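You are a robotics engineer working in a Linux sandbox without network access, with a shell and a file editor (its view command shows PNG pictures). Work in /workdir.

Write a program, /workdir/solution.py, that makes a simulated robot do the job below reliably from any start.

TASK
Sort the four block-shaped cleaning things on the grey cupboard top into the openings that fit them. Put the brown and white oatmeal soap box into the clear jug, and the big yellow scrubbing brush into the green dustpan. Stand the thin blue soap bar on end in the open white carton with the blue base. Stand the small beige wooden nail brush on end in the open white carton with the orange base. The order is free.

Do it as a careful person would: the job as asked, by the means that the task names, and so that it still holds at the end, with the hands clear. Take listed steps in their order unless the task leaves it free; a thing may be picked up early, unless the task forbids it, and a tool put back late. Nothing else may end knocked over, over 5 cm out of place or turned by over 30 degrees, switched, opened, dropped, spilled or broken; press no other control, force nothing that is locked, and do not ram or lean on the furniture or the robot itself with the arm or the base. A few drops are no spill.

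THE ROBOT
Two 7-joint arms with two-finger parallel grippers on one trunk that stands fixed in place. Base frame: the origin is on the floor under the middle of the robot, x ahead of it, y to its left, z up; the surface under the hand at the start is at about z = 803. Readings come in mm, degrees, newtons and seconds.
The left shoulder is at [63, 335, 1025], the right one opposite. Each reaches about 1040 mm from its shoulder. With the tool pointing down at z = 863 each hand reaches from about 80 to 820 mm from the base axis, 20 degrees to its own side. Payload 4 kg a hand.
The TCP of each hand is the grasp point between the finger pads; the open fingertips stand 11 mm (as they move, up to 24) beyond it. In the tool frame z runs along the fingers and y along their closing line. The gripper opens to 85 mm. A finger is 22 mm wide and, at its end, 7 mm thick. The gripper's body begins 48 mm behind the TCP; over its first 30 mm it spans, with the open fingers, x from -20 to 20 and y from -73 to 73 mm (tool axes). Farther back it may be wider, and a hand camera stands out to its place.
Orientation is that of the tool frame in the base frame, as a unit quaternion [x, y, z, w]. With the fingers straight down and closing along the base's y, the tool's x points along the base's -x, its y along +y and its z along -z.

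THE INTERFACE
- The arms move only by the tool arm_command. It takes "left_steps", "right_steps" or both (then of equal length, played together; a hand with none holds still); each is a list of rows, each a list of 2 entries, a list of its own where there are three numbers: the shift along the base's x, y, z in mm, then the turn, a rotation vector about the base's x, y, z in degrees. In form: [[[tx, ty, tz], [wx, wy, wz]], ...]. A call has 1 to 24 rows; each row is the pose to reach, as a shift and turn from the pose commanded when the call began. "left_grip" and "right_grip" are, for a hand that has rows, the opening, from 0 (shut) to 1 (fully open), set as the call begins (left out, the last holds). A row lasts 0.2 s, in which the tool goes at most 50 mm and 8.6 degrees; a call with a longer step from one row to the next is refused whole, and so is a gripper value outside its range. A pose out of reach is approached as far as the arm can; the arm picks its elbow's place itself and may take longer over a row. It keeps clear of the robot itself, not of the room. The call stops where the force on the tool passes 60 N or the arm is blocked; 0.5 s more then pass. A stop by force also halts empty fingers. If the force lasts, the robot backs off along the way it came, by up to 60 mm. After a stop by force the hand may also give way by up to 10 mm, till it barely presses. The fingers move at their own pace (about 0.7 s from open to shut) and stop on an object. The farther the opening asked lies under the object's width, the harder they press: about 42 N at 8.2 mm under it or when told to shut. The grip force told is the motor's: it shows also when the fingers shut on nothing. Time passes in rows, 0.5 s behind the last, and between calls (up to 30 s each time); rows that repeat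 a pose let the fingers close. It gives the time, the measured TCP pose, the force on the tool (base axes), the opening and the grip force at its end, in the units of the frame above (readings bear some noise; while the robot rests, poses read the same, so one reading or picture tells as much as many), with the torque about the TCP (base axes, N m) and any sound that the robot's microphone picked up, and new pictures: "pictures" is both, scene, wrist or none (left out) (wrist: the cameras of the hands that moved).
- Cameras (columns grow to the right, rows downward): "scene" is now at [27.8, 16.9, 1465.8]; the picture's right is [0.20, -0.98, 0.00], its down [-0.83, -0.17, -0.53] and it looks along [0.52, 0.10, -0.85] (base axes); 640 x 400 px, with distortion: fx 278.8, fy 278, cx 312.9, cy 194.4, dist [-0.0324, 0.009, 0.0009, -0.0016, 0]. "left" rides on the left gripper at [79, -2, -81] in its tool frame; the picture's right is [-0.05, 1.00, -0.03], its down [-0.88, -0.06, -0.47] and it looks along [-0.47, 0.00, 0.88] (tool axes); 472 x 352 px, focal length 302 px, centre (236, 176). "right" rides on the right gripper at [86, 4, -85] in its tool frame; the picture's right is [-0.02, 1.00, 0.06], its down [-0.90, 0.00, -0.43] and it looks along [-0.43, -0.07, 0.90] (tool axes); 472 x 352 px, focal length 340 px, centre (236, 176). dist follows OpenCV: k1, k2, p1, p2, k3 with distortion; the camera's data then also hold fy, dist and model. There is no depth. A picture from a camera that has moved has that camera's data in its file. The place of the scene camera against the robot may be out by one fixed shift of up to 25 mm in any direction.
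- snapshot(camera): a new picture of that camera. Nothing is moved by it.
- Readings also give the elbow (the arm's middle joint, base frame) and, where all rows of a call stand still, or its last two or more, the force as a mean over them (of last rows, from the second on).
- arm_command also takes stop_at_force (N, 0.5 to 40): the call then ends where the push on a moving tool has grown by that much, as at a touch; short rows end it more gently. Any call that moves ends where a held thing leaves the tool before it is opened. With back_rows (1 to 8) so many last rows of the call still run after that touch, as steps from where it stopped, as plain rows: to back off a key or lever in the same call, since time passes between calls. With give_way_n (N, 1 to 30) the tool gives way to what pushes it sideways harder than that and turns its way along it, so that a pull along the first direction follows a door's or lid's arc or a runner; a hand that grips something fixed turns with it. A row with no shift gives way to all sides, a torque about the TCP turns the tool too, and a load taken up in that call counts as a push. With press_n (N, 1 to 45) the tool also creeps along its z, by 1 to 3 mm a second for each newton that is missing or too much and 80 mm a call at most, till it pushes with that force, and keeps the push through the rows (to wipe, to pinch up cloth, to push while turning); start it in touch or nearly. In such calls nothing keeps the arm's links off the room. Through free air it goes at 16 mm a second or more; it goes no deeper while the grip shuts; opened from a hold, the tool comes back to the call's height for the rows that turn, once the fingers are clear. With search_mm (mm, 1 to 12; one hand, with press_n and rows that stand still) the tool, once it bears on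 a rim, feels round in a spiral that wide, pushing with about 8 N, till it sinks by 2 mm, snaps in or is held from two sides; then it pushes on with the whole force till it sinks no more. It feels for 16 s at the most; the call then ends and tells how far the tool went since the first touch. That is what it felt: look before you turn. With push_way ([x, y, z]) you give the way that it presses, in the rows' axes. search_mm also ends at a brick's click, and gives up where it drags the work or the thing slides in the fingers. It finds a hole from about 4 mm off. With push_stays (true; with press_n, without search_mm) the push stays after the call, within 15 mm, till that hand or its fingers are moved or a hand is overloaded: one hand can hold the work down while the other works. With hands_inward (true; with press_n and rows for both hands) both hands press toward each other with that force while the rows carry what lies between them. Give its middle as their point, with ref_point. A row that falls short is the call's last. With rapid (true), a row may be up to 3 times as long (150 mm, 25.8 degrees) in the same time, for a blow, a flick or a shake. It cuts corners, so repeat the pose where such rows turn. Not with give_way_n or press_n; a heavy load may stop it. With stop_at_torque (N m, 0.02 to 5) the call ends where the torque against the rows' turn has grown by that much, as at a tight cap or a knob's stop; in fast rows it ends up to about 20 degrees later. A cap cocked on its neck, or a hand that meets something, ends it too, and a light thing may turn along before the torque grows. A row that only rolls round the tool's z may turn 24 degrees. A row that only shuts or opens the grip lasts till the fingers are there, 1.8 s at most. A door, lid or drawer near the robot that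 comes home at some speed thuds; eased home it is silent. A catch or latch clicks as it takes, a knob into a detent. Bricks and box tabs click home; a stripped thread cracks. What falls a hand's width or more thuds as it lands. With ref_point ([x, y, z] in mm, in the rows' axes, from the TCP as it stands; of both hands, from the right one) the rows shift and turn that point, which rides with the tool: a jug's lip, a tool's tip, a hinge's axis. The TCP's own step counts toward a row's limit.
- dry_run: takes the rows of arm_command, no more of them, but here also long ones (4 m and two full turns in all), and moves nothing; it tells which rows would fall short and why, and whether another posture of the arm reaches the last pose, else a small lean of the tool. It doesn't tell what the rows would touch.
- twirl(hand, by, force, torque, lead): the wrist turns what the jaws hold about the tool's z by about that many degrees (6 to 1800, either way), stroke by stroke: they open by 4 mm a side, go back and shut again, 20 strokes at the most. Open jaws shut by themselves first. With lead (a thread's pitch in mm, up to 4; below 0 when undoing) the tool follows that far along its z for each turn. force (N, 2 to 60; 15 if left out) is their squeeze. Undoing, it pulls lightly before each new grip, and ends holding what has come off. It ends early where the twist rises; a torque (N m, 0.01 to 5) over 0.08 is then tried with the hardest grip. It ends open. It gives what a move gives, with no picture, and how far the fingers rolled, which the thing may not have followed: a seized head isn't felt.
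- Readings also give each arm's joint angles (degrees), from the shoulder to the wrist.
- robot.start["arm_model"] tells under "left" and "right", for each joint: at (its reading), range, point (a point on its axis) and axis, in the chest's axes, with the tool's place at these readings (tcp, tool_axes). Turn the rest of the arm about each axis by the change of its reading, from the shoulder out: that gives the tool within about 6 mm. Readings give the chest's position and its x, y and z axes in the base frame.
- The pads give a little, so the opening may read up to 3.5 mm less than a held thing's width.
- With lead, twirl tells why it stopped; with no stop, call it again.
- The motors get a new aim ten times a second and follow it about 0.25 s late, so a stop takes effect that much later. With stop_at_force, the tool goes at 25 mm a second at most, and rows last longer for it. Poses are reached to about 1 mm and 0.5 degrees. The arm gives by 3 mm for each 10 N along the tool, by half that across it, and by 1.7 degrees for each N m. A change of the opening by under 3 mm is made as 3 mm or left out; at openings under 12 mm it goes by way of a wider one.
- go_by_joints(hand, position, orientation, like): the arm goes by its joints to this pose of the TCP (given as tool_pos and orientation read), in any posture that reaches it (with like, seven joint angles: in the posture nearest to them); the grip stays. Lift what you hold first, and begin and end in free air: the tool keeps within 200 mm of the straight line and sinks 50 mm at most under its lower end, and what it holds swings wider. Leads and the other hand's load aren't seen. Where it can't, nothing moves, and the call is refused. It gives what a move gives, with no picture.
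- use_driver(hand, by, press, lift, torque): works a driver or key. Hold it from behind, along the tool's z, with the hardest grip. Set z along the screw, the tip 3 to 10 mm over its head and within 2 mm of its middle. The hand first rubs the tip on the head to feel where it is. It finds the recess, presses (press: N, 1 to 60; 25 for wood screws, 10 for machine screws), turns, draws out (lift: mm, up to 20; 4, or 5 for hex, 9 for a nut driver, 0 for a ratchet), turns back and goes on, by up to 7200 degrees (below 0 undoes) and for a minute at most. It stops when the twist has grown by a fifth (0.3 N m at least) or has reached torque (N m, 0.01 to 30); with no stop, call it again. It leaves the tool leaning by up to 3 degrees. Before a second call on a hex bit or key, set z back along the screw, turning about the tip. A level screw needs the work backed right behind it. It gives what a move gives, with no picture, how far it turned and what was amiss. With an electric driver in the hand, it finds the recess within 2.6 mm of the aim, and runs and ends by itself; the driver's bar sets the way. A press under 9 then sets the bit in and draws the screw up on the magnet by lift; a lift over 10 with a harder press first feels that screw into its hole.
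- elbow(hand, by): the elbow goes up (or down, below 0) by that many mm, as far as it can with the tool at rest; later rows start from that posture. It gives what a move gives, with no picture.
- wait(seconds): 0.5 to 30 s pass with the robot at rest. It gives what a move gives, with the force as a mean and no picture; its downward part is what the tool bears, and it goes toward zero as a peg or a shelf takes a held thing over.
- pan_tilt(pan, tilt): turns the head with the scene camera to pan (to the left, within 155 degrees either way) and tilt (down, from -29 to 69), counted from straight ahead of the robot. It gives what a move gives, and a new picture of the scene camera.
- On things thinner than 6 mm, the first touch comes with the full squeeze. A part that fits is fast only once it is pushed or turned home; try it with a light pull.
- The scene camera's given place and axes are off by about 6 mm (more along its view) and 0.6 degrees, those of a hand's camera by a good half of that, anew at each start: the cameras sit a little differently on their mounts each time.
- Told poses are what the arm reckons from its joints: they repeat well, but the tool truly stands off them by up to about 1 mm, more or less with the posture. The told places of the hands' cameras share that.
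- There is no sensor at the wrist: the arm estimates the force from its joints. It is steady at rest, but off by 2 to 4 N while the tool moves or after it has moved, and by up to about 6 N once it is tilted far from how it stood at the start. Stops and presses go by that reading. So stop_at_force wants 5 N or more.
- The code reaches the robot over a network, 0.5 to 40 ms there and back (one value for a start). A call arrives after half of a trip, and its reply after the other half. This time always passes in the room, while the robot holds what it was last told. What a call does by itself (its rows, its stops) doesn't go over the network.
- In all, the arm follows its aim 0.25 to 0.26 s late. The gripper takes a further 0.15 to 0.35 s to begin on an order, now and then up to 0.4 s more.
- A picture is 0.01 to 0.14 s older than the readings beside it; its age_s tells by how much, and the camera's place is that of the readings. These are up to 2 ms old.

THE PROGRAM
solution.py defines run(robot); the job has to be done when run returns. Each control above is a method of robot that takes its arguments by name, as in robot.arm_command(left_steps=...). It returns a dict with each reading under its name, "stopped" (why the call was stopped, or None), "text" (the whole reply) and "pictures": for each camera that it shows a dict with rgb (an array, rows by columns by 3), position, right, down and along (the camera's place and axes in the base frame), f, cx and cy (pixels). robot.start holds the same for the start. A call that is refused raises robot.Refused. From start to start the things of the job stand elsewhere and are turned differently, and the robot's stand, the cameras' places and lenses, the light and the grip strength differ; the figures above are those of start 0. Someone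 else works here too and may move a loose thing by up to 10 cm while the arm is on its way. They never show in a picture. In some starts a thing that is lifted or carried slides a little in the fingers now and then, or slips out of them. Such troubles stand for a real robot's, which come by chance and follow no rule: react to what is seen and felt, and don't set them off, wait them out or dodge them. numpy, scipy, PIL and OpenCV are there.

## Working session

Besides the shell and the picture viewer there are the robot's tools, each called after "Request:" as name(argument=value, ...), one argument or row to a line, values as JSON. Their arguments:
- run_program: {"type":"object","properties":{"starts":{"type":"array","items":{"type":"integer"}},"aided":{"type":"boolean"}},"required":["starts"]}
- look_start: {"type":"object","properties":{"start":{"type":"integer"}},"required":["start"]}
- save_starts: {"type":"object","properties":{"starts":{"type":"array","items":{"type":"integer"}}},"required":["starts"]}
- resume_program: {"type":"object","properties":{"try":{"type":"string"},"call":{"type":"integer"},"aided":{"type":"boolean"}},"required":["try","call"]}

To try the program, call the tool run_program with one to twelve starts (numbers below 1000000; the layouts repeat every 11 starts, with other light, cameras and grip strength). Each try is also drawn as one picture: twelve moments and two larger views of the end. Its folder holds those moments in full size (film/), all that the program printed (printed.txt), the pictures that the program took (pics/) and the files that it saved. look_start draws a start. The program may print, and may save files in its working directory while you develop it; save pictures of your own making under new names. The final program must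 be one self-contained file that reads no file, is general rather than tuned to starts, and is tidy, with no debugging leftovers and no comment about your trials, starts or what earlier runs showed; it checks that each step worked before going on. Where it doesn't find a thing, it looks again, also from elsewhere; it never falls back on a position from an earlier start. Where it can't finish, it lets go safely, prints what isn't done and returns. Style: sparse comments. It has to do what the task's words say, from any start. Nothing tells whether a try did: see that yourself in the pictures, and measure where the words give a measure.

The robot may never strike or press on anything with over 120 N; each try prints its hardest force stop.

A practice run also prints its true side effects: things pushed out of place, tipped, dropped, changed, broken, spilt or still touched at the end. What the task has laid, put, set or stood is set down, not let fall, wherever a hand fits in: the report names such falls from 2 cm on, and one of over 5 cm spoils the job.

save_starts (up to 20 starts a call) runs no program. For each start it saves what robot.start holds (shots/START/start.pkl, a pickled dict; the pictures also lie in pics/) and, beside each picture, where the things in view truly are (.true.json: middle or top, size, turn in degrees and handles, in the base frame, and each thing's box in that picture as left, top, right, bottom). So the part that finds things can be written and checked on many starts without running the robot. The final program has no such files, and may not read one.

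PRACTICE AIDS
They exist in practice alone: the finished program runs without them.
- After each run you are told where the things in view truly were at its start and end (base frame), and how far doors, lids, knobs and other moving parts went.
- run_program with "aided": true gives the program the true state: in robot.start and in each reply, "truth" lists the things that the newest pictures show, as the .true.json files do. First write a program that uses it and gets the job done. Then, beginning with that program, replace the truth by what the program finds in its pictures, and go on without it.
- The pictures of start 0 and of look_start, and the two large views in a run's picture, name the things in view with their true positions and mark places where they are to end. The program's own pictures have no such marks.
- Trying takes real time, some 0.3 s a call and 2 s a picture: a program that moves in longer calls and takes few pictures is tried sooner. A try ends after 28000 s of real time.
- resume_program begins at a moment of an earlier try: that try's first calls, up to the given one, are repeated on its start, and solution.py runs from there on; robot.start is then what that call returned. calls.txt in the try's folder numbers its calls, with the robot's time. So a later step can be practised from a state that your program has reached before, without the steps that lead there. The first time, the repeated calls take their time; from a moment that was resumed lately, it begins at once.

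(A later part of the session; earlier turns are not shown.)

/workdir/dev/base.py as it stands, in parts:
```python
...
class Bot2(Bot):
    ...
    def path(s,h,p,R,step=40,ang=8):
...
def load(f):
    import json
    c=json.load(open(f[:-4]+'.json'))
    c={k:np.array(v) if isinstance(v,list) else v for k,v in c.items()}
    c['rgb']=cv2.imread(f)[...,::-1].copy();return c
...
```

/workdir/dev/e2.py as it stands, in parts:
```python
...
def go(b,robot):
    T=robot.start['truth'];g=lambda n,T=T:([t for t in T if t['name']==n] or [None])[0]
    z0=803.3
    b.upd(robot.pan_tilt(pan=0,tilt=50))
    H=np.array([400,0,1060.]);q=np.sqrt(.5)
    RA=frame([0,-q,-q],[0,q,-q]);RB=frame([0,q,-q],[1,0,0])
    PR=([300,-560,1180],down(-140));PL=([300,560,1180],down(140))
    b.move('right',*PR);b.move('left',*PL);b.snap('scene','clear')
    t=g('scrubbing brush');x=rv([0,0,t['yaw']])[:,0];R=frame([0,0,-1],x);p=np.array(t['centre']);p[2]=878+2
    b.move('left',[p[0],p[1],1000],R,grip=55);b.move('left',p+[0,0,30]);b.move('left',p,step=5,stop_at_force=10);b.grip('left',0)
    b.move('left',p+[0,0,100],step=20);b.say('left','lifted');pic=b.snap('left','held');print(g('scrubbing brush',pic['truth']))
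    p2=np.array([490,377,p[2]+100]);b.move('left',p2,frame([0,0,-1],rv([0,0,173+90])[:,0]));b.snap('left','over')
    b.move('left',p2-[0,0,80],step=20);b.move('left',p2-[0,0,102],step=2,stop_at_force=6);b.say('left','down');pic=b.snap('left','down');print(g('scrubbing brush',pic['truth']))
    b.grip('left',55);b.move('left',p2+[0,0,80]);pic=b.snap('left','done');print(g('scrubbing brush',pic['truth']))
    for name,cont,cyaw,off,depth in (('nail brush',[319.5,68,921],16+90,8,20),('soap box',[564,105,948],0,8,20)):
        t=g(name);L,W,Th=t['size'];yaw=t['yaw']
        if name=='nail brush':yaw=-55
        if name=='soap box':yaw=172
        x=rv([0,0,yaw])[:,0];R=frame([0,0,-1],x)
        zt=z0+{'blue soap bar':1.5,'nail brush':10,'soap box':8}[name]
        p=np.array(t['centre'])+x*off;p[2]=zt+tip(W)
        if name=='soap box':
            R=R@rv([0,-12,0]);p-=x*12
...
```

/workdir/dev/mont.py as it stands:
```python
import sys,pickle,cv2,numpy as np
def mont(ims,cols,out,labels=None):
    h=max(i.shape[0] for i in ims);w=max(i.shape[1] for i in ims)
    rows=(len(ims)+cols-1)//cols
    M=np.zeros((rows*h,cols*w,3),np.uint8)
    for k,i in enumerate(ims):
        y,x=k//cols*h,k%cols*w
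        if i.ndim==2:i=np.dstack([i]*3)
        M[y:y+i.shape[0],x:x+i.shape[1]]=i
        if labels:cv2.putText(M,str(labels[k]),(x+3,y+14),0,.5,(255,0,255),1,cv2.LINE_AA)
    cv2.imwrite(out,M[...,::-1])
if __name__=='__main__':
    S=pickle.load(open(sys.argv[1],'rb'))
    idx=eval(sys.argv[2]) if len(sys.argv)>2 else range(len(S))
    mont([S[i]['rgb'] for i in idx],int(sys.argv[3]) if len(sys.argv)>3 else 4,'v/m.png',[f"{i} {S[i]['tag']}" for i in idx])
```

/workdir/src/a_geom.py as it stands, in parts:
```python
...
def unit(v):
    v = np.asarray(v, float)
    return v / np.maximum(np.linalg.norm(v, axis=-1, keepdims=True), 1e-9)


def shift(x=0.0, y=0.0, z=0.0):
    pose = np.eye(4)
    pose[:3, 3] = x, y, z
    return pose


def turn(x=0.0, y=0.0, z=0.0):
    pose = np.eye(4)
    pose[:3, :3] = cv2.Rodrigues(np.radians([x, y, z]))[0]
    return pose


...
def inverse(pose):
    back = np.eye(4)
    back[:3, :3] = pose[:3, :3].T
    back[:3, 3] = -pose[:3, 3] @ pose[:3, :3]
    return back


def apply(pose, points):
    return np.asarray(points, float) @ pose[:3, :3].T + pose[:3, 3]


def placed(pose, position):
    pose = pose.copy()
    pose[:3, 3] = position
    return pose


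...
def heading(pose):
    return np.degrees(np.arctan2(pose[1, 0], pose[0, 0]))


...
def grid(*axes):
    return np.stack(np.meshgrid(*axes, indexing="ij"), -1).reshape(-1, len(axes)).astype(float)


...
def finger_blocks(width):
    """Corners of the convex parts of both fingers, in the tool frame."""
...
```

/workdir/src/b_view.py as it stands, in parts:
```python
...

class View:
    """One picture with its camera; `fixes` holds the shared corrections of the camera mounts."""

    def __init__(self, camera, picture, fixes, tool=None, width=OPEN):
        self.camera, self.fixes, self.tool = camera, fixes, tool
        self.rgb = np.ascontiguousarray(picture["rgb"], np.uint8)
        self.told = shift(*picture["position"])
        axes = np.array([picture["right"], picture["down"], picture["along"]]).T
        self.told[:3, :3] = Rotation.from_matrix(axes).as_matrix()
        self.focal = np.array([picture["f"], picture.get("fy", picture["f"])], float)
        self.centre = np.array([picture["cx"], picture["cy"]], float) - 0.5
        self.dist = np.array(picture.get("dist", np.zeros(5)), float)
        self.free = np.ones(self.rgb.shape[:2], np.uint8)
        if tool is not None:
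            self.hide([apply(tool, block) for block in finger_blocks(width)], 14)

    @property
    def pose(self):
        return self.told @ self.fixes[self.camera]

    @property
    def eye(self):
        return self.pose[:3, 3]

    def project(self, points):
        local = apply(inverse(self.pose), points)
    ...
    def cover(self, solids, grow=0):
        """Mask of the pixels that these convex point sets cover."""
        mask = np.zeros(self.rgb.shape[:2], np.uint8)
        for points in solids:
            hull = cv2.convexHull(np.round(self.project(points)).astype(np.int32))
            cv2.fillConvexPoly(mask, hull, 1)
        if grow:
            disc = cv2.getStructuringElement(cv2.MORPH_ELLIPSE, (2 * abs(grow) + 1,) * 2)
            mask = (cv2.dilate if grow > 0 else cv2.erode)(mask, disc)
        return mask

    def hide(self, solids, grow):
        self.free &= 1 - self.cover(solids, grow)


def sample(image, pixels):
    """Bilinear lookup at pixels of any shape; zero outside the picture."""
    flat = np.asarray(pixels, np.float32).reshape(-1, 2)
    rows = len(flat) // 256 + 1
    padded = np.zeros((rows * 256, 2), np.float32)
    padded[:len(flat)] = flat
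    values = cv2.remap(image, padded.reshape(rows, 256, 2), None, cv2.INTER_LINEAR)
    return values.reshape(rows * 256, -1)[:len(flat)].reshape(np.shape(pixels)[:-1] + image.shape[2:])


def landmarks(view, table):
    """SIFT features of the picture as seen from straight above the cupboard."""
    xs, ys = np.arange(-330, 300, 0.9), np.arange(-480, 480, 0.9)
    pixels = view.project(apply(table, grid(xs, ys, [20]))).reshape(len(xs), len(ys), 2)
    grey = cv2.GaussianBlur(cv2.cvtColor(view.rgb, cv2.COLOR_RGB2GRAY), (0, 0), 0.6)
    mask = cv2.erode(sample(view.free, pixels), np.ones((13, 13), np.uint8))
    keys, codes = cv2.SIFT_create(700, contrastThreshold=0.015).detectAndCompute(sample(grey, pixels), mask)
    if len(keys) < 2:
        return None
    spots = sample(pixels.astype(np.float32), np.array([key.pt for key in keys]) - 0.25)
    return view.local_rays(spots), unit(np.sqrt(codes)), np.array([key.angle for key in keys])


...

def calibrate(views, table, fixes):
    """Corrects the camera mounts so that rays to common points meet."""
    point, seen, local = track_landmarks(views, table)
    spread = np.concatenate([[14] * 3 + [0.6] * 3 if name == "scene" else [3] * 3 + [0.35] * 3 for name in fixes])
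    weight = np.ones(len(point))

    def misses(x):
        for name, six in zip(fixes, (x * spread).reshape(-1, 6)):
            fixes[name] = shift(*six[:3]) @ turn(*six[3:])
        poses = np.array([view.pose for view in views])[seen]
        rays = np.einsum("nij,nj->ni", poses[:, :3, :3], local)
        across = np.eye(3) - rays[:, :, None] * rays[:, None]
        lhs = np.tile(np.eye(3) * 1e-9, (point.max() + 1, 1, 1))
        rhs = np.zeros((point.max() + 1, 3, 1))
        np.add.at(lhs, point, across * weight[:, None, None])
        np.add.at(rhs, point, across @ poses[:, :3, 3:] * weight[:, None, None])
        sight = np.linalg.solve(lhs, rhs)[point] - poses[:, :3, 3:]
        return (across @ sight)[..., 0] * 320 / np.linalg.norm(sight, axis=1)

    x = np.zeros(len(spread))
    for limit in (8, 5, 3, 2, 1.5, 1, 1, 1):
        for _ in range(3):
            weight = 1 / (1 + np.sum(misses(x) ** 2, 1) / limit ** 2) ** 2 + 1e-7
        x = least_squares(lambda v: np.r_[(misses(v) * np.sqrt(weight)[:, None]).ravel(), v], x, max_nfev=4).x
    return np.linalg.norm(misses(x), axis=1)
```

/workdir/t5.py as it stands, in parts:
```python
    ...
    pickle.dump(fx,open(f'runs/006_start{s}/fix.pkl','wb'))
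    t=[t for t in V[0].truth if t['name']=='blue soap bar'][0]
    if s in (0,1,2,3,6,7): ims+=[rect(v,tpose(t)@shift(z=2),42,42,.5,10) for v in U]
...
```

```bash
cd /workdir; python - <<'E'
s=open('src/b_view.py').read()
a=s.index('class View:');b=s.index('    @property\n    def pose')
s=s[:a]+'''HUES = {"blue": (205, 45), "warm": (24, 24), "yellow": (52, 19), "green": (120, 50)}


class Mount:
    """What is learnt about one camera: how it truly sits, and its colour cast."""

    def __init__(self):
        self.fix = np.eye(4)
        self.white = np.ones(3, np.float32)
        self.slack = 14


class View:
    """One picture, its camera, and the robot's parts that may hide things in it."""

    def __init__(self, camera, picture, mount, robot_parts):
        self.camera, self.mount, self.robot_parts = camera, mount, robot_parts
        self.rgb = np.ascontiguousarray(picture["rgb"], np.uint8)
        self.told = shift(*picture["position"])
        axes = np.array([picture["right"], picture["down"], picture["along"]]).T
        self.told[:3, :3] = Rotation.from_matrix(axes).as_matrix()
        self.focal = np.array([picture["f"], picture.get("fy", picture["f"])], float)
        self.centre = np.array([picture["cx"], picture["cy"]], float) - 0.5
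        self.dist = np.array(picture.get("dist", np.zeros(5)), float)
        self.maps = {}

'''+s[b:]
s=s.replace("self.told @ self.fixes[self.camera]","self.told @ self.mount.fix")
s=s.replace('''        for points in solids:
            hull''','''        pose = self.pose
        for points in solids:
            if np.all((points - pose[:3, 3]) @ pose[:3, 2] < 20):
                continue
            hull''')
a=s.index('    def hide(');b=s.index('def sample(')
s=s[:a]+'''    def map(self, name):
        """An image derived from the picture: free of the robot, colour, grey, or one of HUES."""
        if name not in self.maps:
            if name == "free":
                image = 1 - self.cover(self.robot_parts, self.mount.slack)
                image[:3] = image[-3:] = image[:, :3] = image[:, -3:] = 0
            elif name == "colour":
                image = cv2.GaussianBlur(self.rgb.astype(np.float32) / 255, (0, 0), 0.7)
                image = np.minimum(image / self.mount.white, np.maximum(image.min(2, keepdims=True) < 0.97, 0.5) * 2
                                   / np.where(image.min(2, keepdims=True) < 0.97, 1, self.mount.white.max())).astype(np.float32)
            elif name == "grey":
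                image = self.map("colour").mean(2)
            else:
                hue, saturation, value = cv2.split(cv2.cvtColor(self.map("colour"), cv2.COLOR_RGB2HSV))
                middle, reach = HUES[name]
                fit = np.clip(2.5 * (1 - np.abs((hue - middle + 180) % 360 - 180) / reach), 0, 1)
                image = fit * saturation * value / (value + 0.08)
            self.maps[name] = image
        return self.maps[name]


'''+s[b:]
s=s.replace("sample(view.free, pixels)",'sample(view.map("free"), pixels)')
s=s.replace("def calibrate(views, table, fixes):","def calibrate(views, table, mounts):").replace("for name in fixes])","for name in mounts])")
s=s.replace('''        for name, six in zip(fixes, (x * spread).reshape(-1, 6)):
            fixes[name] = ''','''        for mount, six in zip(mounts.values(), (x * spread).reshape(-1, 6)):
            mount.fix = ''')
s=s.replace('''    return np.linalg.norm(misses(x), axis=1)
''','''    misses(x)
    top = apply(table, grid(np.arange(-150, 150, 10), np.arange(-330, 150, 10), [0]))
    for mount in mounts.values():
        colours = np.concatenate([sample(view.rgb, view.project(top))[sample(view.map("free"), view.project(top)) > 0]
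                                  for view in views if view.mount is mount]) + 1.0
        colours = colours[colours.max(1) <= max(245, np.percentile(colours.max(1), 50))]
        mount.white = np.median(colours / colours.mean(1, keepdims=True), 0).astype(np.float32)
        mount.slack = 4
    for view in views:
        view.maps.clear()
''')
s=s.replace('''                image = np.minimum(image / self.mount.white, np.maximum(image.min(2, keepdims=True) < 0.97, 0.5) * 2
                                   / np.where(image.min(2, keepdims=True) < 0.97, 1, self.mount.white.max())).astype(np.float32)
''','''                burnt = np.clip((image.min(2, keepdims=True) - 0.88) / 0.1, 0, 1)
                image /= self.mount.white * (1 - burnt) + burnt
''')
open('src/b_view.py','w').write(s)
E
cat > src/c_model.py <<'E'
# ---------------------------------------------------------------- shapes

def ring(length, width, corner, z):
    """A level rounded rectangle, anticlockwise."""
    angles = np.radians([a + b for a in (0, 90, 180, 270) for b in (0, 30, 60, 90)])
    signs = np.repeat([(1, 1), (-1, 1), (-1, -1), (1, -1)], 4, 0)
    xy = signs * [length / 2 - corner, width / 2 - corner] + corner * np.c_[np.cos(angles), np.sin(angles)]
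    return np.c_[xy, np.full(16, float(z))]


def circle(radius, z, first=0, last=360, step=15):
    angles = np.radians(np.arange(first, last + 1, step))
    return np.c_[radius * np.cos(angles), radius * np.sin(angles), np.full(len(angles), float(z))]


def closed(points):
    return np.r_[points, points[:1]]


def block(length, width, low, high, corner, edge):
    return np.concatenate([ring(length - 2 * inset, width - 2 * inset, max(corner - inset, 0.5), z)
                           for inset, rise in ((edge, 0), (0.3 * edge, 0.3 * edge), (0, edge))
                           for z in (low + rise, high - rise)])


BALL = unit(np.delete(grid(*[(-1, 0, 1)] * 3), 13, 0))


def tube(a, b, radius):
    return np.r_[BALL * radius + a, BALL * radius + b]


class Shape:
    """Convex solids, each with the cue that shows its outline, and lines drawn on them.

    A line is (cue, points, the side it is seen from); `rests` are the ways the shape can lie.
    """

    def __init__(self, solids, lines=(), rests=(np.eye(4),), period=360, clear=False):
        self.solids, self.lines, self.rests, self.period, self.clear = solids, lines, rests, period, clear
        self.corners = np.concatenate([points for _, points in solids])
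        self.size = np.ptp(self.corners, axis=0)
        self.planes = [bounding_planes(points) for _, points in solids]


def bounding_planes(points, most=20):
    """Planes (normal, offset) that enclose the points: their largest faces and a few diagonals."""
    hull = ConvexHull(points)
    a, b, c = points[hull.simplices].transpose(1, 0, 2)
    normals = list(BALL[np.count_nonzero(BALL, axis=1) < 3])
    for face in np.argsort(-np.linalg.norm(np.cross(b - a, c - a), axis=1))[:2 * most]:
        if np.max(np.array(normals) @ hull.equations[face, :3]) < 0.995:
            normals.append(hull.equations[face, :3])
    normals = np.array(normals, np.float32)
    return normals, (points @ normals.T).max(0).astype(np.float32)


def scrubber_plate():
    half = [(81, 3), (74, 11), (55, 27), (40, 31.5), (0, 29), (-74, 23), (-81, 17)]
    return np.array([(x, side * y, z) for x, y in half for side in (-1, 1) for z in (-18, -6)])


def jug_rim():
    return closed(np.r_[circle(58.5, 144.5, -140, 140, 10), [(-69, 7, 144.5), (-71, 0, 144.5), (-69, -7, 144.5)]])


def mirrored(profile, half_width):
    return np.array([(x, y, z) for x, z in profile for y in (-half_width, half_width)], float)


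UP = (0, 0, 1)
BAR, NAIL, SOAP, SCRUBBER = "blue soap bar", "nail brush", "soap box", "scrubbing brush"
JUG, PAN, BLUE, ORANGE = "jug", "dustpan", "blue carton", "orange carton"
CARTON = Shape([("plain", np.r_[ring(59, 60, 3, 0), ring(60, 61, 3, 76), ring(48, 51, 4, 118)])],
               [("hole", closed(ring(44, 48.5, 4, 117.5)), UP)], period=180)
CUPBOARD = Shape([(None, grid((-218, 200), (-400, 400), (-20, 0)))],
                 [("crack", np.array([(-201.5, 400, 0), (-201.5, -400, 0)]), UP),
                  ("plain", np.array([(-200, -400, 0), (200, -400, 0), (200, 400, 0), (-200, 400, 0.0)]), UP)])
SHAPES = {
    PAN: Shape([("green", mirrored([(-38, 0), (-42, 63), (10, 58), (127, 17), (127, 0)], 122)),
                ("green", tube((-40, 0, 49), (-159, 0, 50), 12)),
                (None, mirrored([(127, 0), (127, 17), (171, 3), (171, 0)], 122))],
               [("hole", closed(ring(44, 242, 1, 2) + (149, 0, 0)), UP)]),
    SCRUBBER: Shape([("yellow", scrubber_plate()),
                     ("yellow", tube((-53, 0, 31.5), (38, 0, 31.5), (12, 12.7, 11))),
                     ("yellow", tube((42, 0, 29), (55, 0, -6), (10, 12, 10))),
                     ("yellow", tube((-63, 0, 24), (-65, 0, -6), (10, 12, 10))),
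                     (None, block(150, 50, -42, -18, 15, 1))],
                    rests=(np.eye(4), turn(x=110), turn(x=-110))),
    BLUE: CARTON,
    ORANGE: CARTON,
    BAR: Shape([("blue", block(58, 43, -4.5, 4.5, 3, 2.5))], period=180),
    NAIL: Shape([("warm", block(95, 36, -3, 17, 11, 4)), (None, block(82, 28, -17, -3, 8, 1))],
                rests=(np.eye(4), turn(x=90), turn(x=-90), turn(x=180)), period=180),
    SOAP: Shape([("plain", block(92, 62, -17, 17, 3, 2.5))],
                [("warm", closed(np.r_[[(-45, -10, 16.5), (-45, -30, 16), (45, -30, 16), (45, -10, 16.5)],
                                       circle(18, 17, 195, 345, 30)[::-1] + (0, -5, 0)]), UP)],
                rests=(np.eye(4), turn(x=180), turn(x=90), turn(x=-90), turn(y=90), turn(y=-90))),
    JUG: Shape([("plain", np.r_[circle(49.5, 1), circle(59, 145)]),
                (None, grid((50, 102), (-11, 11), (25, 140))),
                (None, np.r_[jug_rim()[-6:], [(-55, 0, 105)]])],
               [("rim", jug_rim(), UP), ("plain", circle(49, 2), UP)], clear=True),
}
GOALS = {SCRUBBER: PAN, SOAP: JUG, NAIL: ORANGE, BAR: BLUE}


class Thing:
    def __init__(self, shape, pose, scale=1.0):
        self.shape, self.pose, self.scale = shape, pose, scale
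        self.score = self.support = 0.0

    def moved(self, pose):
        return Thing(self.shape, pose, self.scale)

    @property
    def position(self):
        return self.pose[:3, 3]

    @property
    def size(self):
        return self.shape.size * self.scale

    def world(self, points):
        return apply(self.pose, np.asarray(points, float) * self.scale)

    def solids(self):
        return [self.world(points) for _, points in self.shape.solids]

    def distance(self, points):
        """A lower bound of each point's distance from the thing, negative inside it."""
        local = (apply(inverse(self.pose), points) / self.scale).astype(np.float32)
        return np.min([(normals @ local.T - offsets[:, None]).max(0) for normals, offsets in self.shape.planes],
                      0) * self.scale


E
cat > src/d_find.py <<'E'
# ---------------------------------------------------------------- finding things

# Freedom of a fit: shifts along and turns about three axes, and scale.
ON_TOP = (30, 30, 0, 0, 0, 20, 0)
SIZED = (30, 30, 0, 0, 0, 20, 0.02)
IN_GRIP = (8, 0.5, 8, 1, 10, 1, 0)
LOOSE = (20, 20, 20, 15, 15, 15, 0)


def along_line(view, thing, line, spacing):
    """Evenly spread points of a polyline, their pixels, and the normals to its right in the world."""
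    pixels = view.project(thing.world(line))
    steps = np.diff(pixels, axis=0)
    lengths = np.linalg.norm(steps, axis=1) + 1e-9
    ends = np.cumsum(lengths)
    count = int(np.clip(ends[-1] / spacing, 8, 160))
    run = (np.arange(count) + 0.5) * ends[-1] / count
    index = np.searchsorted(ends, run)
    points = line[index + 1] - np.diff(line, axis=0)[index] * ((ends[index] - run) / lengths[index])[:, None]
    return points, view.project(thing.world(points)), (steps / lengths[:, None])[index, ::-1] * (-1, 1)


def outline(view, thing, free):
    """The visible edges of a thing: (cue, model points, pixels, outward normals)."""
    solids = [(cue, points) for cue, points in thing.shape.solids if cue]
    hulls, lines = [], []
    for cue, points in solids:
        pixels = view.project(thing.world(points))
        order = closed(cv2.convexHull(pixels.astype(np.float32), clockwise=True, returnPoints=False)[:, 0])
        hulls.append(pixels[order])
        lines.append((cue, points[order]))
    eye = apply(inverse(thing.pose), view.eye)
    lines += [(cue, line) for cue, line, side in thing.shape.lines if unit(eye - line[0]) @ side > 0.25]
    for k, (cue, line) in enumerate(lines):
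        points, pixels, normals = along_line(view, thing, line, 3.0)
        seen = sample(free, pixels) > 0
        for hull in hulls[:k] + hulls[k + 1:] if k < len(hulls) else ():
            outward = unit(np.diff(hull, axis=0))[:, ::-1] * (-1, 1)
            seen &= (pixels @ outward.T - np.sum(hull[1:] * outward, 1)).max(1) > 0.5
        if seen.any():
            yield cue, points[seen], pixels[seen], normals[seen]


def edge_offsets(view, cue, pixels, normals, reach):
    """For each point, how far out along its normal the edge lies, and how clear it is (0 to 1)."""
    steps = np.arange(-reach - 3, reach + 4.0)
    spots = pixels[:, None] + normals[:, None] * steps[:, None]
    aside = normals[:, None, ::-1] * (1, -1)
    image = view.map(cue if cue in HUES else "colour" if cue == "plain" else "grey")
    profile = sample(image, np.array([spots - aside, spots + aside])).mean(0)
    drop = profile[:, 1:-3] - profile[:, 3:-1]
    crest = profile[:, 2:-2] - (profile[:, :-4] + profile[:, 4:]) / 2
    if cue == "plain":
        response = np.linalg.norm(drop, axis=2) / 0.07
    elif cue == "rim":
        response = np.maximum(crest, -0.5 * crest) / 0.02 - np.abs(drop) / 0.06
    else:
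        response = (-crest if cue == "crack" else drop) / (0.08 if cue == "hole" else 0.045)
    before, middle, after = response[:, :-2], response[:, 1:-1], response[:, 2:]
    peaks = np.where((middle >= before) & (middle > after), np.maximum(middle, 0), 0)
    best = np.arange(len(pixels)), np.argmax(peaks / (peaks + 1.5) * (1 - 0.5 * (steps[3:-3] / reach) ** 2), 1)
    fine = (before - after)[best] / np.minimum(2 * (before - 2 * middle + after)[best], -1e-6)
    return steps[3:-3][best[1]] + np.clip(fine, -0.5, 0.5), peaks[best] ** 2 / (1 + peaks[best] ** 2)


def unhidden(view, thing, others):
    """Mask of the pixels where neither the robot nor another thing stands before this one."""
    front = [points for other in others if not other.shape.clear
             and (thing.shape is CUPBOARD or (view.eye - thing.position)[:2] @ (other.position - thing.position)[:2] > 0)
             for points in other.solids()]
    return view.map("free") & (1 - view.cover(front, 2)) if front else view.map("free")


def fit(thing, views, others=(), freedom=ON_TOP, axes=np.eye(4), reaches=(9, 6, 4, 3, 2)):
    """A copy of the thing, moved within its freedom until its edges meet those in the views."""
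    thing = thing.moved(thing.pose)
    masks = [unhidden(view, thing, others) for view in views]
    freedom, total = np.array(freedom, float), np.zeros(7)
    for reach in reaches:
        rows, offsets, weights = [], [], []
        for view, mask in zip(views, masks):
            for cue, points, pixels, normals in outline(view, thing, mask):
                offset, clarity = edge_offsets(view, cue, pixels, normals, reach)
                spots = thing.world(points)
                arms = spots - thing.position
                slope = np.sum((view.project(spots + 0.1 * np.eye(3)[:, None]) - pixels) * normals, 2).T * 10
                rows.append(np.c_[slope @ axes[:3, :3], np.radians(np.cross(arms, slope)) @ axes[:3, :3],
                                  np.sum(slope * arms, 1)] * freedom)
                offsets.append(offset)
                weights.append(clarity)
        if not rows:
            thing.score = thing.support = 0.0
            break
        rows, offsets, clarity = np.concatenate(rows), np.concatenate(offsets), np.concatenate(weights)
        step = np.zeros(7)
        for _ in range(4):
            weights = 0.2 * clarity / (1 + ((offsets - rows @ step) / (0.4 * reach)) ** 2)
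            step = np.linalg.solve(rows.T * weights @ rows + np.eye(7), rows.T @ (weights * offsets) - total)
        total += step
        change = step * freedom
        thing.pose = placed(turn(*axes[:3, :3] @ change[3:6]) @ thing.pose, thing.position + axes[:3, :3] @ change[:3])
        thing.scale *= 1 + change[6]
        thing.support = len(offsets)
        thing.score = np.sum(clarity * np.exp(-((offsets - rows @ step) / 1.5) ** 2)) / (len(offsets) + 5)
    return thing


def plan_marks(shape, rest):
    """Level outlines (cue, polyline) by which a shape lying this way is known from above."""
    lines = [(cue, apply(rest, line)) for cue, line, side in shape.lines if rest[2, :3] @ side > 0.9]
    cue, points = shape.solids[0]
    if cue in HUES or shape is SHAPES[SOAP]:
        points = apply(rest, points)
        rim = closed(points[ConvexHull(points[:, :2]).vertices])
        rim[:, 2] = 15 if shape is SHAPES[PAN] else points[:, 2].max() - 2
        lines.append((cue, rim))
    return lines


def proposals(shape, rest, views, level, others, count, cell=3.0):
    """Likely poses of a shape on the level plane, by matching its marks against all views at once."""
    xs, ys = np.arange(-300, 300, cell), np.arange(-540, 540, cell)
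    yaws = np.arange(-16, 16.1, 1.0) if shape is CUPBOARD else np.arange(0, shape.period, 10.0)
    masks = [view.map("free") & (1 - view.cover([p for o in others if not o.shape.clear for p in o.solids()], 2))
             for view in views]
    scores = np.zeros((len(yaws), len(xs), len(ys)), np.float32)
    for cue, line in plan_marks(shape, rest):
        plane = apply(level, grid(xs, ys, [line[:, 2].mean()])).reshape(len(xs), len(ys), 3)
        sums, seen = 0, 0
        for view, mask in zip(views, masks):
            pixels = view.project(plane)
            free = cv2.erode(sample(mask, pixels), np.ones((3, 3), np.uint8)).astype(np.float32)
            colour = sample(cv2.GaussianBlur(view.map("colour"), (0, 0), 0.8), pixels)
            dx, dy = np.gradient(colour, axis=(0, 1))
            power = np.sum(dx * dx + dy * dy, 2) + 1e-3
            paint = np.minimum(sample(view.map(cue), pixels) / 0.25, 1) if cue in HUES else \
                -2.5 * colour.mean(2) + 1.4 if cue == "hole" else 0 * free
            sums = sums + free * np.array([np.sum(dx * dx - dy * dy, 2) / power, np.sum(2 * dx * dy, 2) / power, paint])
            seen = seen + free
        evidence = [cv2.GaussianBlur(layer / (seen + 0.7), (0, 0), 0.8) for layer in sums]
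        half = int(np.linalg.norm(line[:, :2], axis=1).max() / cell) + 5
        for k, yaw in enumerate(yaws):
            corners = apply(turn(z=yaw), line)[:, 1::-1] / cell + half
            stencils = np.zeros((3, 2 * half + 1, 2 * half + 1), np.float32)
            for a, b in zip(corners[:-1], corners[1:]):
                angle = 2 * np.arctan2(b[0] - a[0], b[1] - a[1])
                for stencil, value in zip(stencils, (-np.cos(angle), -np.sin(angle))):
                    cv2.line(stencil, np.round(a).astype(int), np.round(b).astype(int), value)
            stencils[:2] /= np.hypot(stencils[0], stencils[1]).sum()
            inside = cv2.fillPoly(stencils[2].copy(), [np.round(corners).astype(np.int32)], 1.0)
            around = cv2.dilate(inside, np.ones((5, 5), np.uint8)) - inside
            stencils[2] = inside / inside.sum() - around / around.sum()
            for layer, stencil in zip(evidence, stencils):
                if layer.any():
                    scores[k] += cv2.filter2D(layer, -1, stencil, borderType=cv2.BORDER_CONSTANT)
    best, which = scores.max(0), scores.argmax(0)
    best[(np.abs(xs)[:, None] > 225) | (np.abs(ys) > 420)] = -9
    i, j = np.nonzero(best == ndimage.maximum_filter(best, 11))
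    return [level @ shift(xs[i[k]], ys[j[k]]) @ turn(z=yaws[which[i[k], j[k]]]) @ rest
            for k in np.argsort(-best[i, j])[:count]]


def resting(shape, rest, scale=1.0):
    """The rest pose raised until the shape's lowest point is at z = 0."""
    return shift(z=-apply(rest, shape.corners * scale)[:, 2].min()) @ rest


def find_cupboard(views, guess):
    tries = [Thing(CUPBOARD, pose) for z in (-14, 0, 14)
             for pose in proposals(CUPBOARD, np.eye(4), views, guess @ shift(z=z), (), 1)]
    return max((fit(thing, views, freedom=(30, 30, 15, 0, 0, 5, 0)) for thing in tries), key=lambda t: t.score)


def band_colours(carton, views, others):
    """How much blue and how much orange shows low on the carton's two printed faces."""
    sums, count = np.zeros(2), 0
    for view, side in itertools.product(views, (-1, 1)):
        points = carton.world(grid(np.arange(-24, 25, 6), [30 * side], np.arange(5, 36, 6)))
        if side * unit(view.eye - points.mean(0)) @ carton.pose[:3, 1] > 0.12:
            pixels = view.project(points)
            pixels = pixels[sample(unhidden(view, carton, others), pixels) > 0]
            sums += [np.sum(sample(view.map(hue), pixels) > 0.3) for hue in ("blue", "warm")]
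            count += len(pixels)
    return sums / (count + 20)


E
cat > dev/off.py <<'E'
import sys,glob,pickle,time,os
sys.path.insert(0,'/workdir/dev')
from mont import mont
for _f in sorted(glob.glob('/workdir/src/*.py')): exec(compile(open(_f).read(),_f,'exec'))
np.set_printoptions(precision=1,suppress=True,linewidth=200)
def toolpose(st,h):
    T=shift(*st[h+'_tool_pos']);T[:3,:3]=Rotation.from_quat(st[h+'_orientation']).as_matrix();return T
def loadrun(d):
    S=pickle.load(open(d+'/shots.pkl','rb'))
    M={c:Mount() for c in ('left','right','scene')}
    V=[]
    for p in S:
        c=p['cam']
        parts=[] if c=='scene' else [apply(toolpose(p['state'],c),b) for b in finger_blocks(p['state'][c+'_grip_width'])]
        v=View(c,p,M[c],parts)
        v.tag=p['tag'];v.truth=p['truth'];v.state=p['state'];V.append(v)
    return V,M
def loadcal(d,cal=None):
    V,M=loadrun(d);f=(cal or d)+'/cal.pkl'
    if not os.path.exists(f):
        calibrate([v for v in V if v.tag!='sill'],shift(480,50,800),M);pickle.dump({c:m.__dict__ for c,m in M.items()},open(f,'wb'))
    for c,x in pickle.load(open(f,'rb')).items():M[c].__dict__.update(x)
    return V
def rect(v,T,a,b,res,gridstep=0):
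    xs=np.arange(a,-a,-res);ys=np.arange(b,-b,-res)
    im=sample(v.rgb,v.project(apply(T,grid(xs,ys,[0]))).reshape(len(xs),len(ys),2)).copy()
    if gridstep:
        g=gridstep
        for x in np.arange(-(a//g)*g,a,g):
            for y in np.arange(-(b//g)*g,b,g):
                cv2.circle(im,(int(round((b-y)/res)),int(round((a-x)/res))),2 if x==0 and y==0 else 1,(255,0,0) if x%(5*g) or y%(5*g) else (0,255,255),-1)
    return im
def tpose(t):
    T=shift(*t['centre'])@turn(z=t['yaw'])
    if t['name'] in('dustpan','measuring jug','light bulb box'):T[2,3]=t['foot_top_z'][0]
    if t['name']=='measuring jug':T=T@shift(-14)
    if t['name']=='light bulb box':T=T@shift(0,-2)
    return T
TN={PAN:'dustpan',JUG:'measuring jug',BLUE:'light bulb box',ORANGE:'light bulb box',BAR:BAR,NAIL:NAIL,SOAP:SOAP,SCRUBBER:SCRUBBER}
def terr(name,th,truth):
    c=[tpose(t) for t in truth if t['name']==TN[name]]
    if not c:return None
    T=min(c,key=lambda T:gap(T,th.pose)[0]);D=inverse(T)@th.pose;p=th.shape.period
    return np.r_[D[:3,3],(heading(D)+p/2)%p-p/2]
def draw(v,things,k=1,crop=None):
    im=cv2.resize(v.rgb,None,fx=k,fy=k,interpolation=cv2.INTER_CUBIC)
    m=cv2.resize(v.map('free'),None,fx=k,fy=k,interpolation=cv2.INTER_NEAREST)==0
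    im[m]=im[m]*.7+np.array([0,0,60])
    for th in things:
        for cue,pts,px,n in outline(v,th,unhidden(v,th,[o for o in things if o is not th and o.shape is not CUPBOARD])):
            for p in px: cv2.circle(im,tuple(np.round((p+.5)*k-.5).astype(int)),0 if k<2 else 1,(255,0,0) if cue!='plain' else (255,0,255),-1)
    if crop is not None:
        c=(v.project(np.array(crop[0]))+.5)*k;r=crop[1]
        im=cv2.getRectSubPix(im,(r,r),(float(np.clip(round(c[0]),0,im.shape[1]-1))+.5,float(np.clip(round(c[1]),0,im.shape[0]-1))+.5))
    return im
E
cat > t7.py <<'E'
exec(open('dev/off.py').read())
for s in eval(sys.argv[1]):
    V=[v for v in loadcal(f'runs/006_start{s}') if v.tag!='sill'];tr=V[0].truth
    t0=time.time();cb=find_cupboard(V,shift(480,50,800))
    print('==',s,cb.position,round(heading(cb.pose),1),round(cb.score,2),'dz',round(cb.position[2]-tr[0]['foot_top_z'][0],1),round(time.time()-t0,1))
    found={}
    for name,sh in SHAPES.items():
        t0=time.time();oth=list(found.values())
        c=sorted([fit(Thing(sh,p),V,oth) for p in proposals(sh,resting(sh,sh.rests[0]),V,cb.pose,oth,3)],key=lambda t:-t.score)
        th=fit(c[0],V,oth,SIZED,reaches=(3,2,2));found[name]=c[0]
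        print(f'{name:16}',terr(name,c[0],tr),' '.join(f'{t.score:.2f}' for t in c),f'sc {th.scale:.3f} {time.time()-t0:.1f}s X',apply(inverse(cb.pose),th.position)[:2].round(),(band_colours(th,V,oth)*100,band_colours(th.moved(th.pose@turn(z=90)),V,oth)*100) if sh is CARTON else '')
mont([draw(v,[cb]+list(found.values()),2) for v in (V[1],V[3],V[6],V[7])],2,'v/m.png')
E
python t7.py "[1,6,0]"
```

```text
== 1 [486.4 111.7 789.6] 2.4 0.59 dz -1.4 3.8
dustpan          [-3.5  0.7 -1.4 -0.8] 0.28 0.15 0.04 sc 0.985 1.4s X [ 29. 197.] 
scrubbing brush  [ 0.5 -0.6 -1.4 -0.4] 0.62 0.02 0.02 sc 1.007 0.9s X [-130.  -43.] 
blue carton      [-0.8  1.4 -1.4 -0.3] 0.42 0.40 0.07 sc 0.992 0.5s X [-161. -295.] (array([19.4,  0.2]), array([0., 0.]))
orange carton    [ -0.8   2.9  -1.4 -88.1] 0.40 0.10 0.07 sc 1.011 0.4s X [ 141. -322.] (array([0., 0.]), array([ 0. , 54.9]))
blue soap bar    [-0.1 -0.3 -1.9 -0. ] 0.73 0.03 0.00 sc 1.018 0.4s X [-160. -162.] 
nail brush       [-0.5 -0.2 -1.4 -0.3] 0.76 0.36 0.20 sc 1.009 0.4s X [  29. -299.] 
soap box         [-0.  -0.1 -1.4 -0.7] 0.55 0.27 0.26 sc 0.983 1.1s X [  12. -185.] 
jug              [-1.6  0.3 -2.4 -4.6] 0.48 0.14 0.12 sc 1.013 1.0s X [ 36. -60.] 
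== 6 [506.5 132.1 796.8] 6.5 0.44 dz -1.2 3.9
dustpan          [-1.8 -0.7 -1.2  0.5] 0.23 0.12 0.02 sc 0.983 1.6s X [ 31. 176.] 
scrubbing brush  [-1.1 -1.2 -1.2 -0.3] 0.53 0.19 0.12 sc 1.018 0.9s X [-101.   36.] 
blue carton      [-0.  -0.1 -1.2  0.6] 0.42 0.37 0.16 sc 1.000 0.5s X [ 121. -304.] (array([45.2,  1.5]), array([0., 0.]))
orange carton    [  0.    2.9  -1.2 -89.7] 0.37 0.17 0.16 sc 1.005 0.5s X [-130. -186.] (array([0., 0.]), array([ 0. , 57.2]))
blue soap bar    [-0.2  0.3 -1.7 -0.1] 0.71 0.00 0.00 sc 1.008 0.4s X [   4. -273.] 
nail brush       [-0.6  0.5 -1.2 -0.6] 0.63 0.28 0.12 sc 1.022 0.4s X [-148. -360.] 
soap box         [ 0.2 -0.8 -1.2 -1.3] 0.56 0.26 0.19 sc 0.990 1.1s X [-63. -66.] 
jug              [-0.   0.7 -2.2 -1.4] 0.48 0.13 0.08 sc 1.016 1.1s X [  71. -145.] 
== 0 [452.   54.2 801.1] -2.2 0.37 dz -1.9 3.8
dustpan          [-1.5 -1.1 -1.9  0.3] 0.30 0.30 0.06 sc 0.990 1.6s X [ 45. 322.] 
scrubbing brush  [ 1.1 -1.7 -1.9  1. ] 0.50 0.03 0.02 sc 1.003 0.9s X [-99. 164.] 
blue carton      [ -1.6   3.5  -1.9 -88.9] 0.38 0.37 0.21 sc 1.012 0.5s X [-135.   11.] (array([0., 0.]), array([ 0. , 52.5]))
orange carton    [ 1.1 -0.7 -1.9  2.4] 0.37 0.21 0.09 sc 1.000 0.5s X [  -4. -266.] (array([32.1,  1. ]), array([0., 0.]))
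blue soap bar    [-0.1  0.6 -2.4 -0.3] 0.70 0.02 0.02 sc 1.009 0.4s X [100. -95.] 
nail brush       [-1.5  1.4 -1.9 -0.3] 0.68 0.26 0.12 sc 1.022 0.4s X [-101. -315.] 
soap box         [ 1.4 -1.3 -1.9 -0.1] 0.57 0.28 0.22 sc 0.996 1.1s X [-15.  55.] 
jug              [ 0.9  1.3 -2.9  3. ] 0.40 0.11 0.11 sc 1.014 1.2s X [109.  56.] 
```

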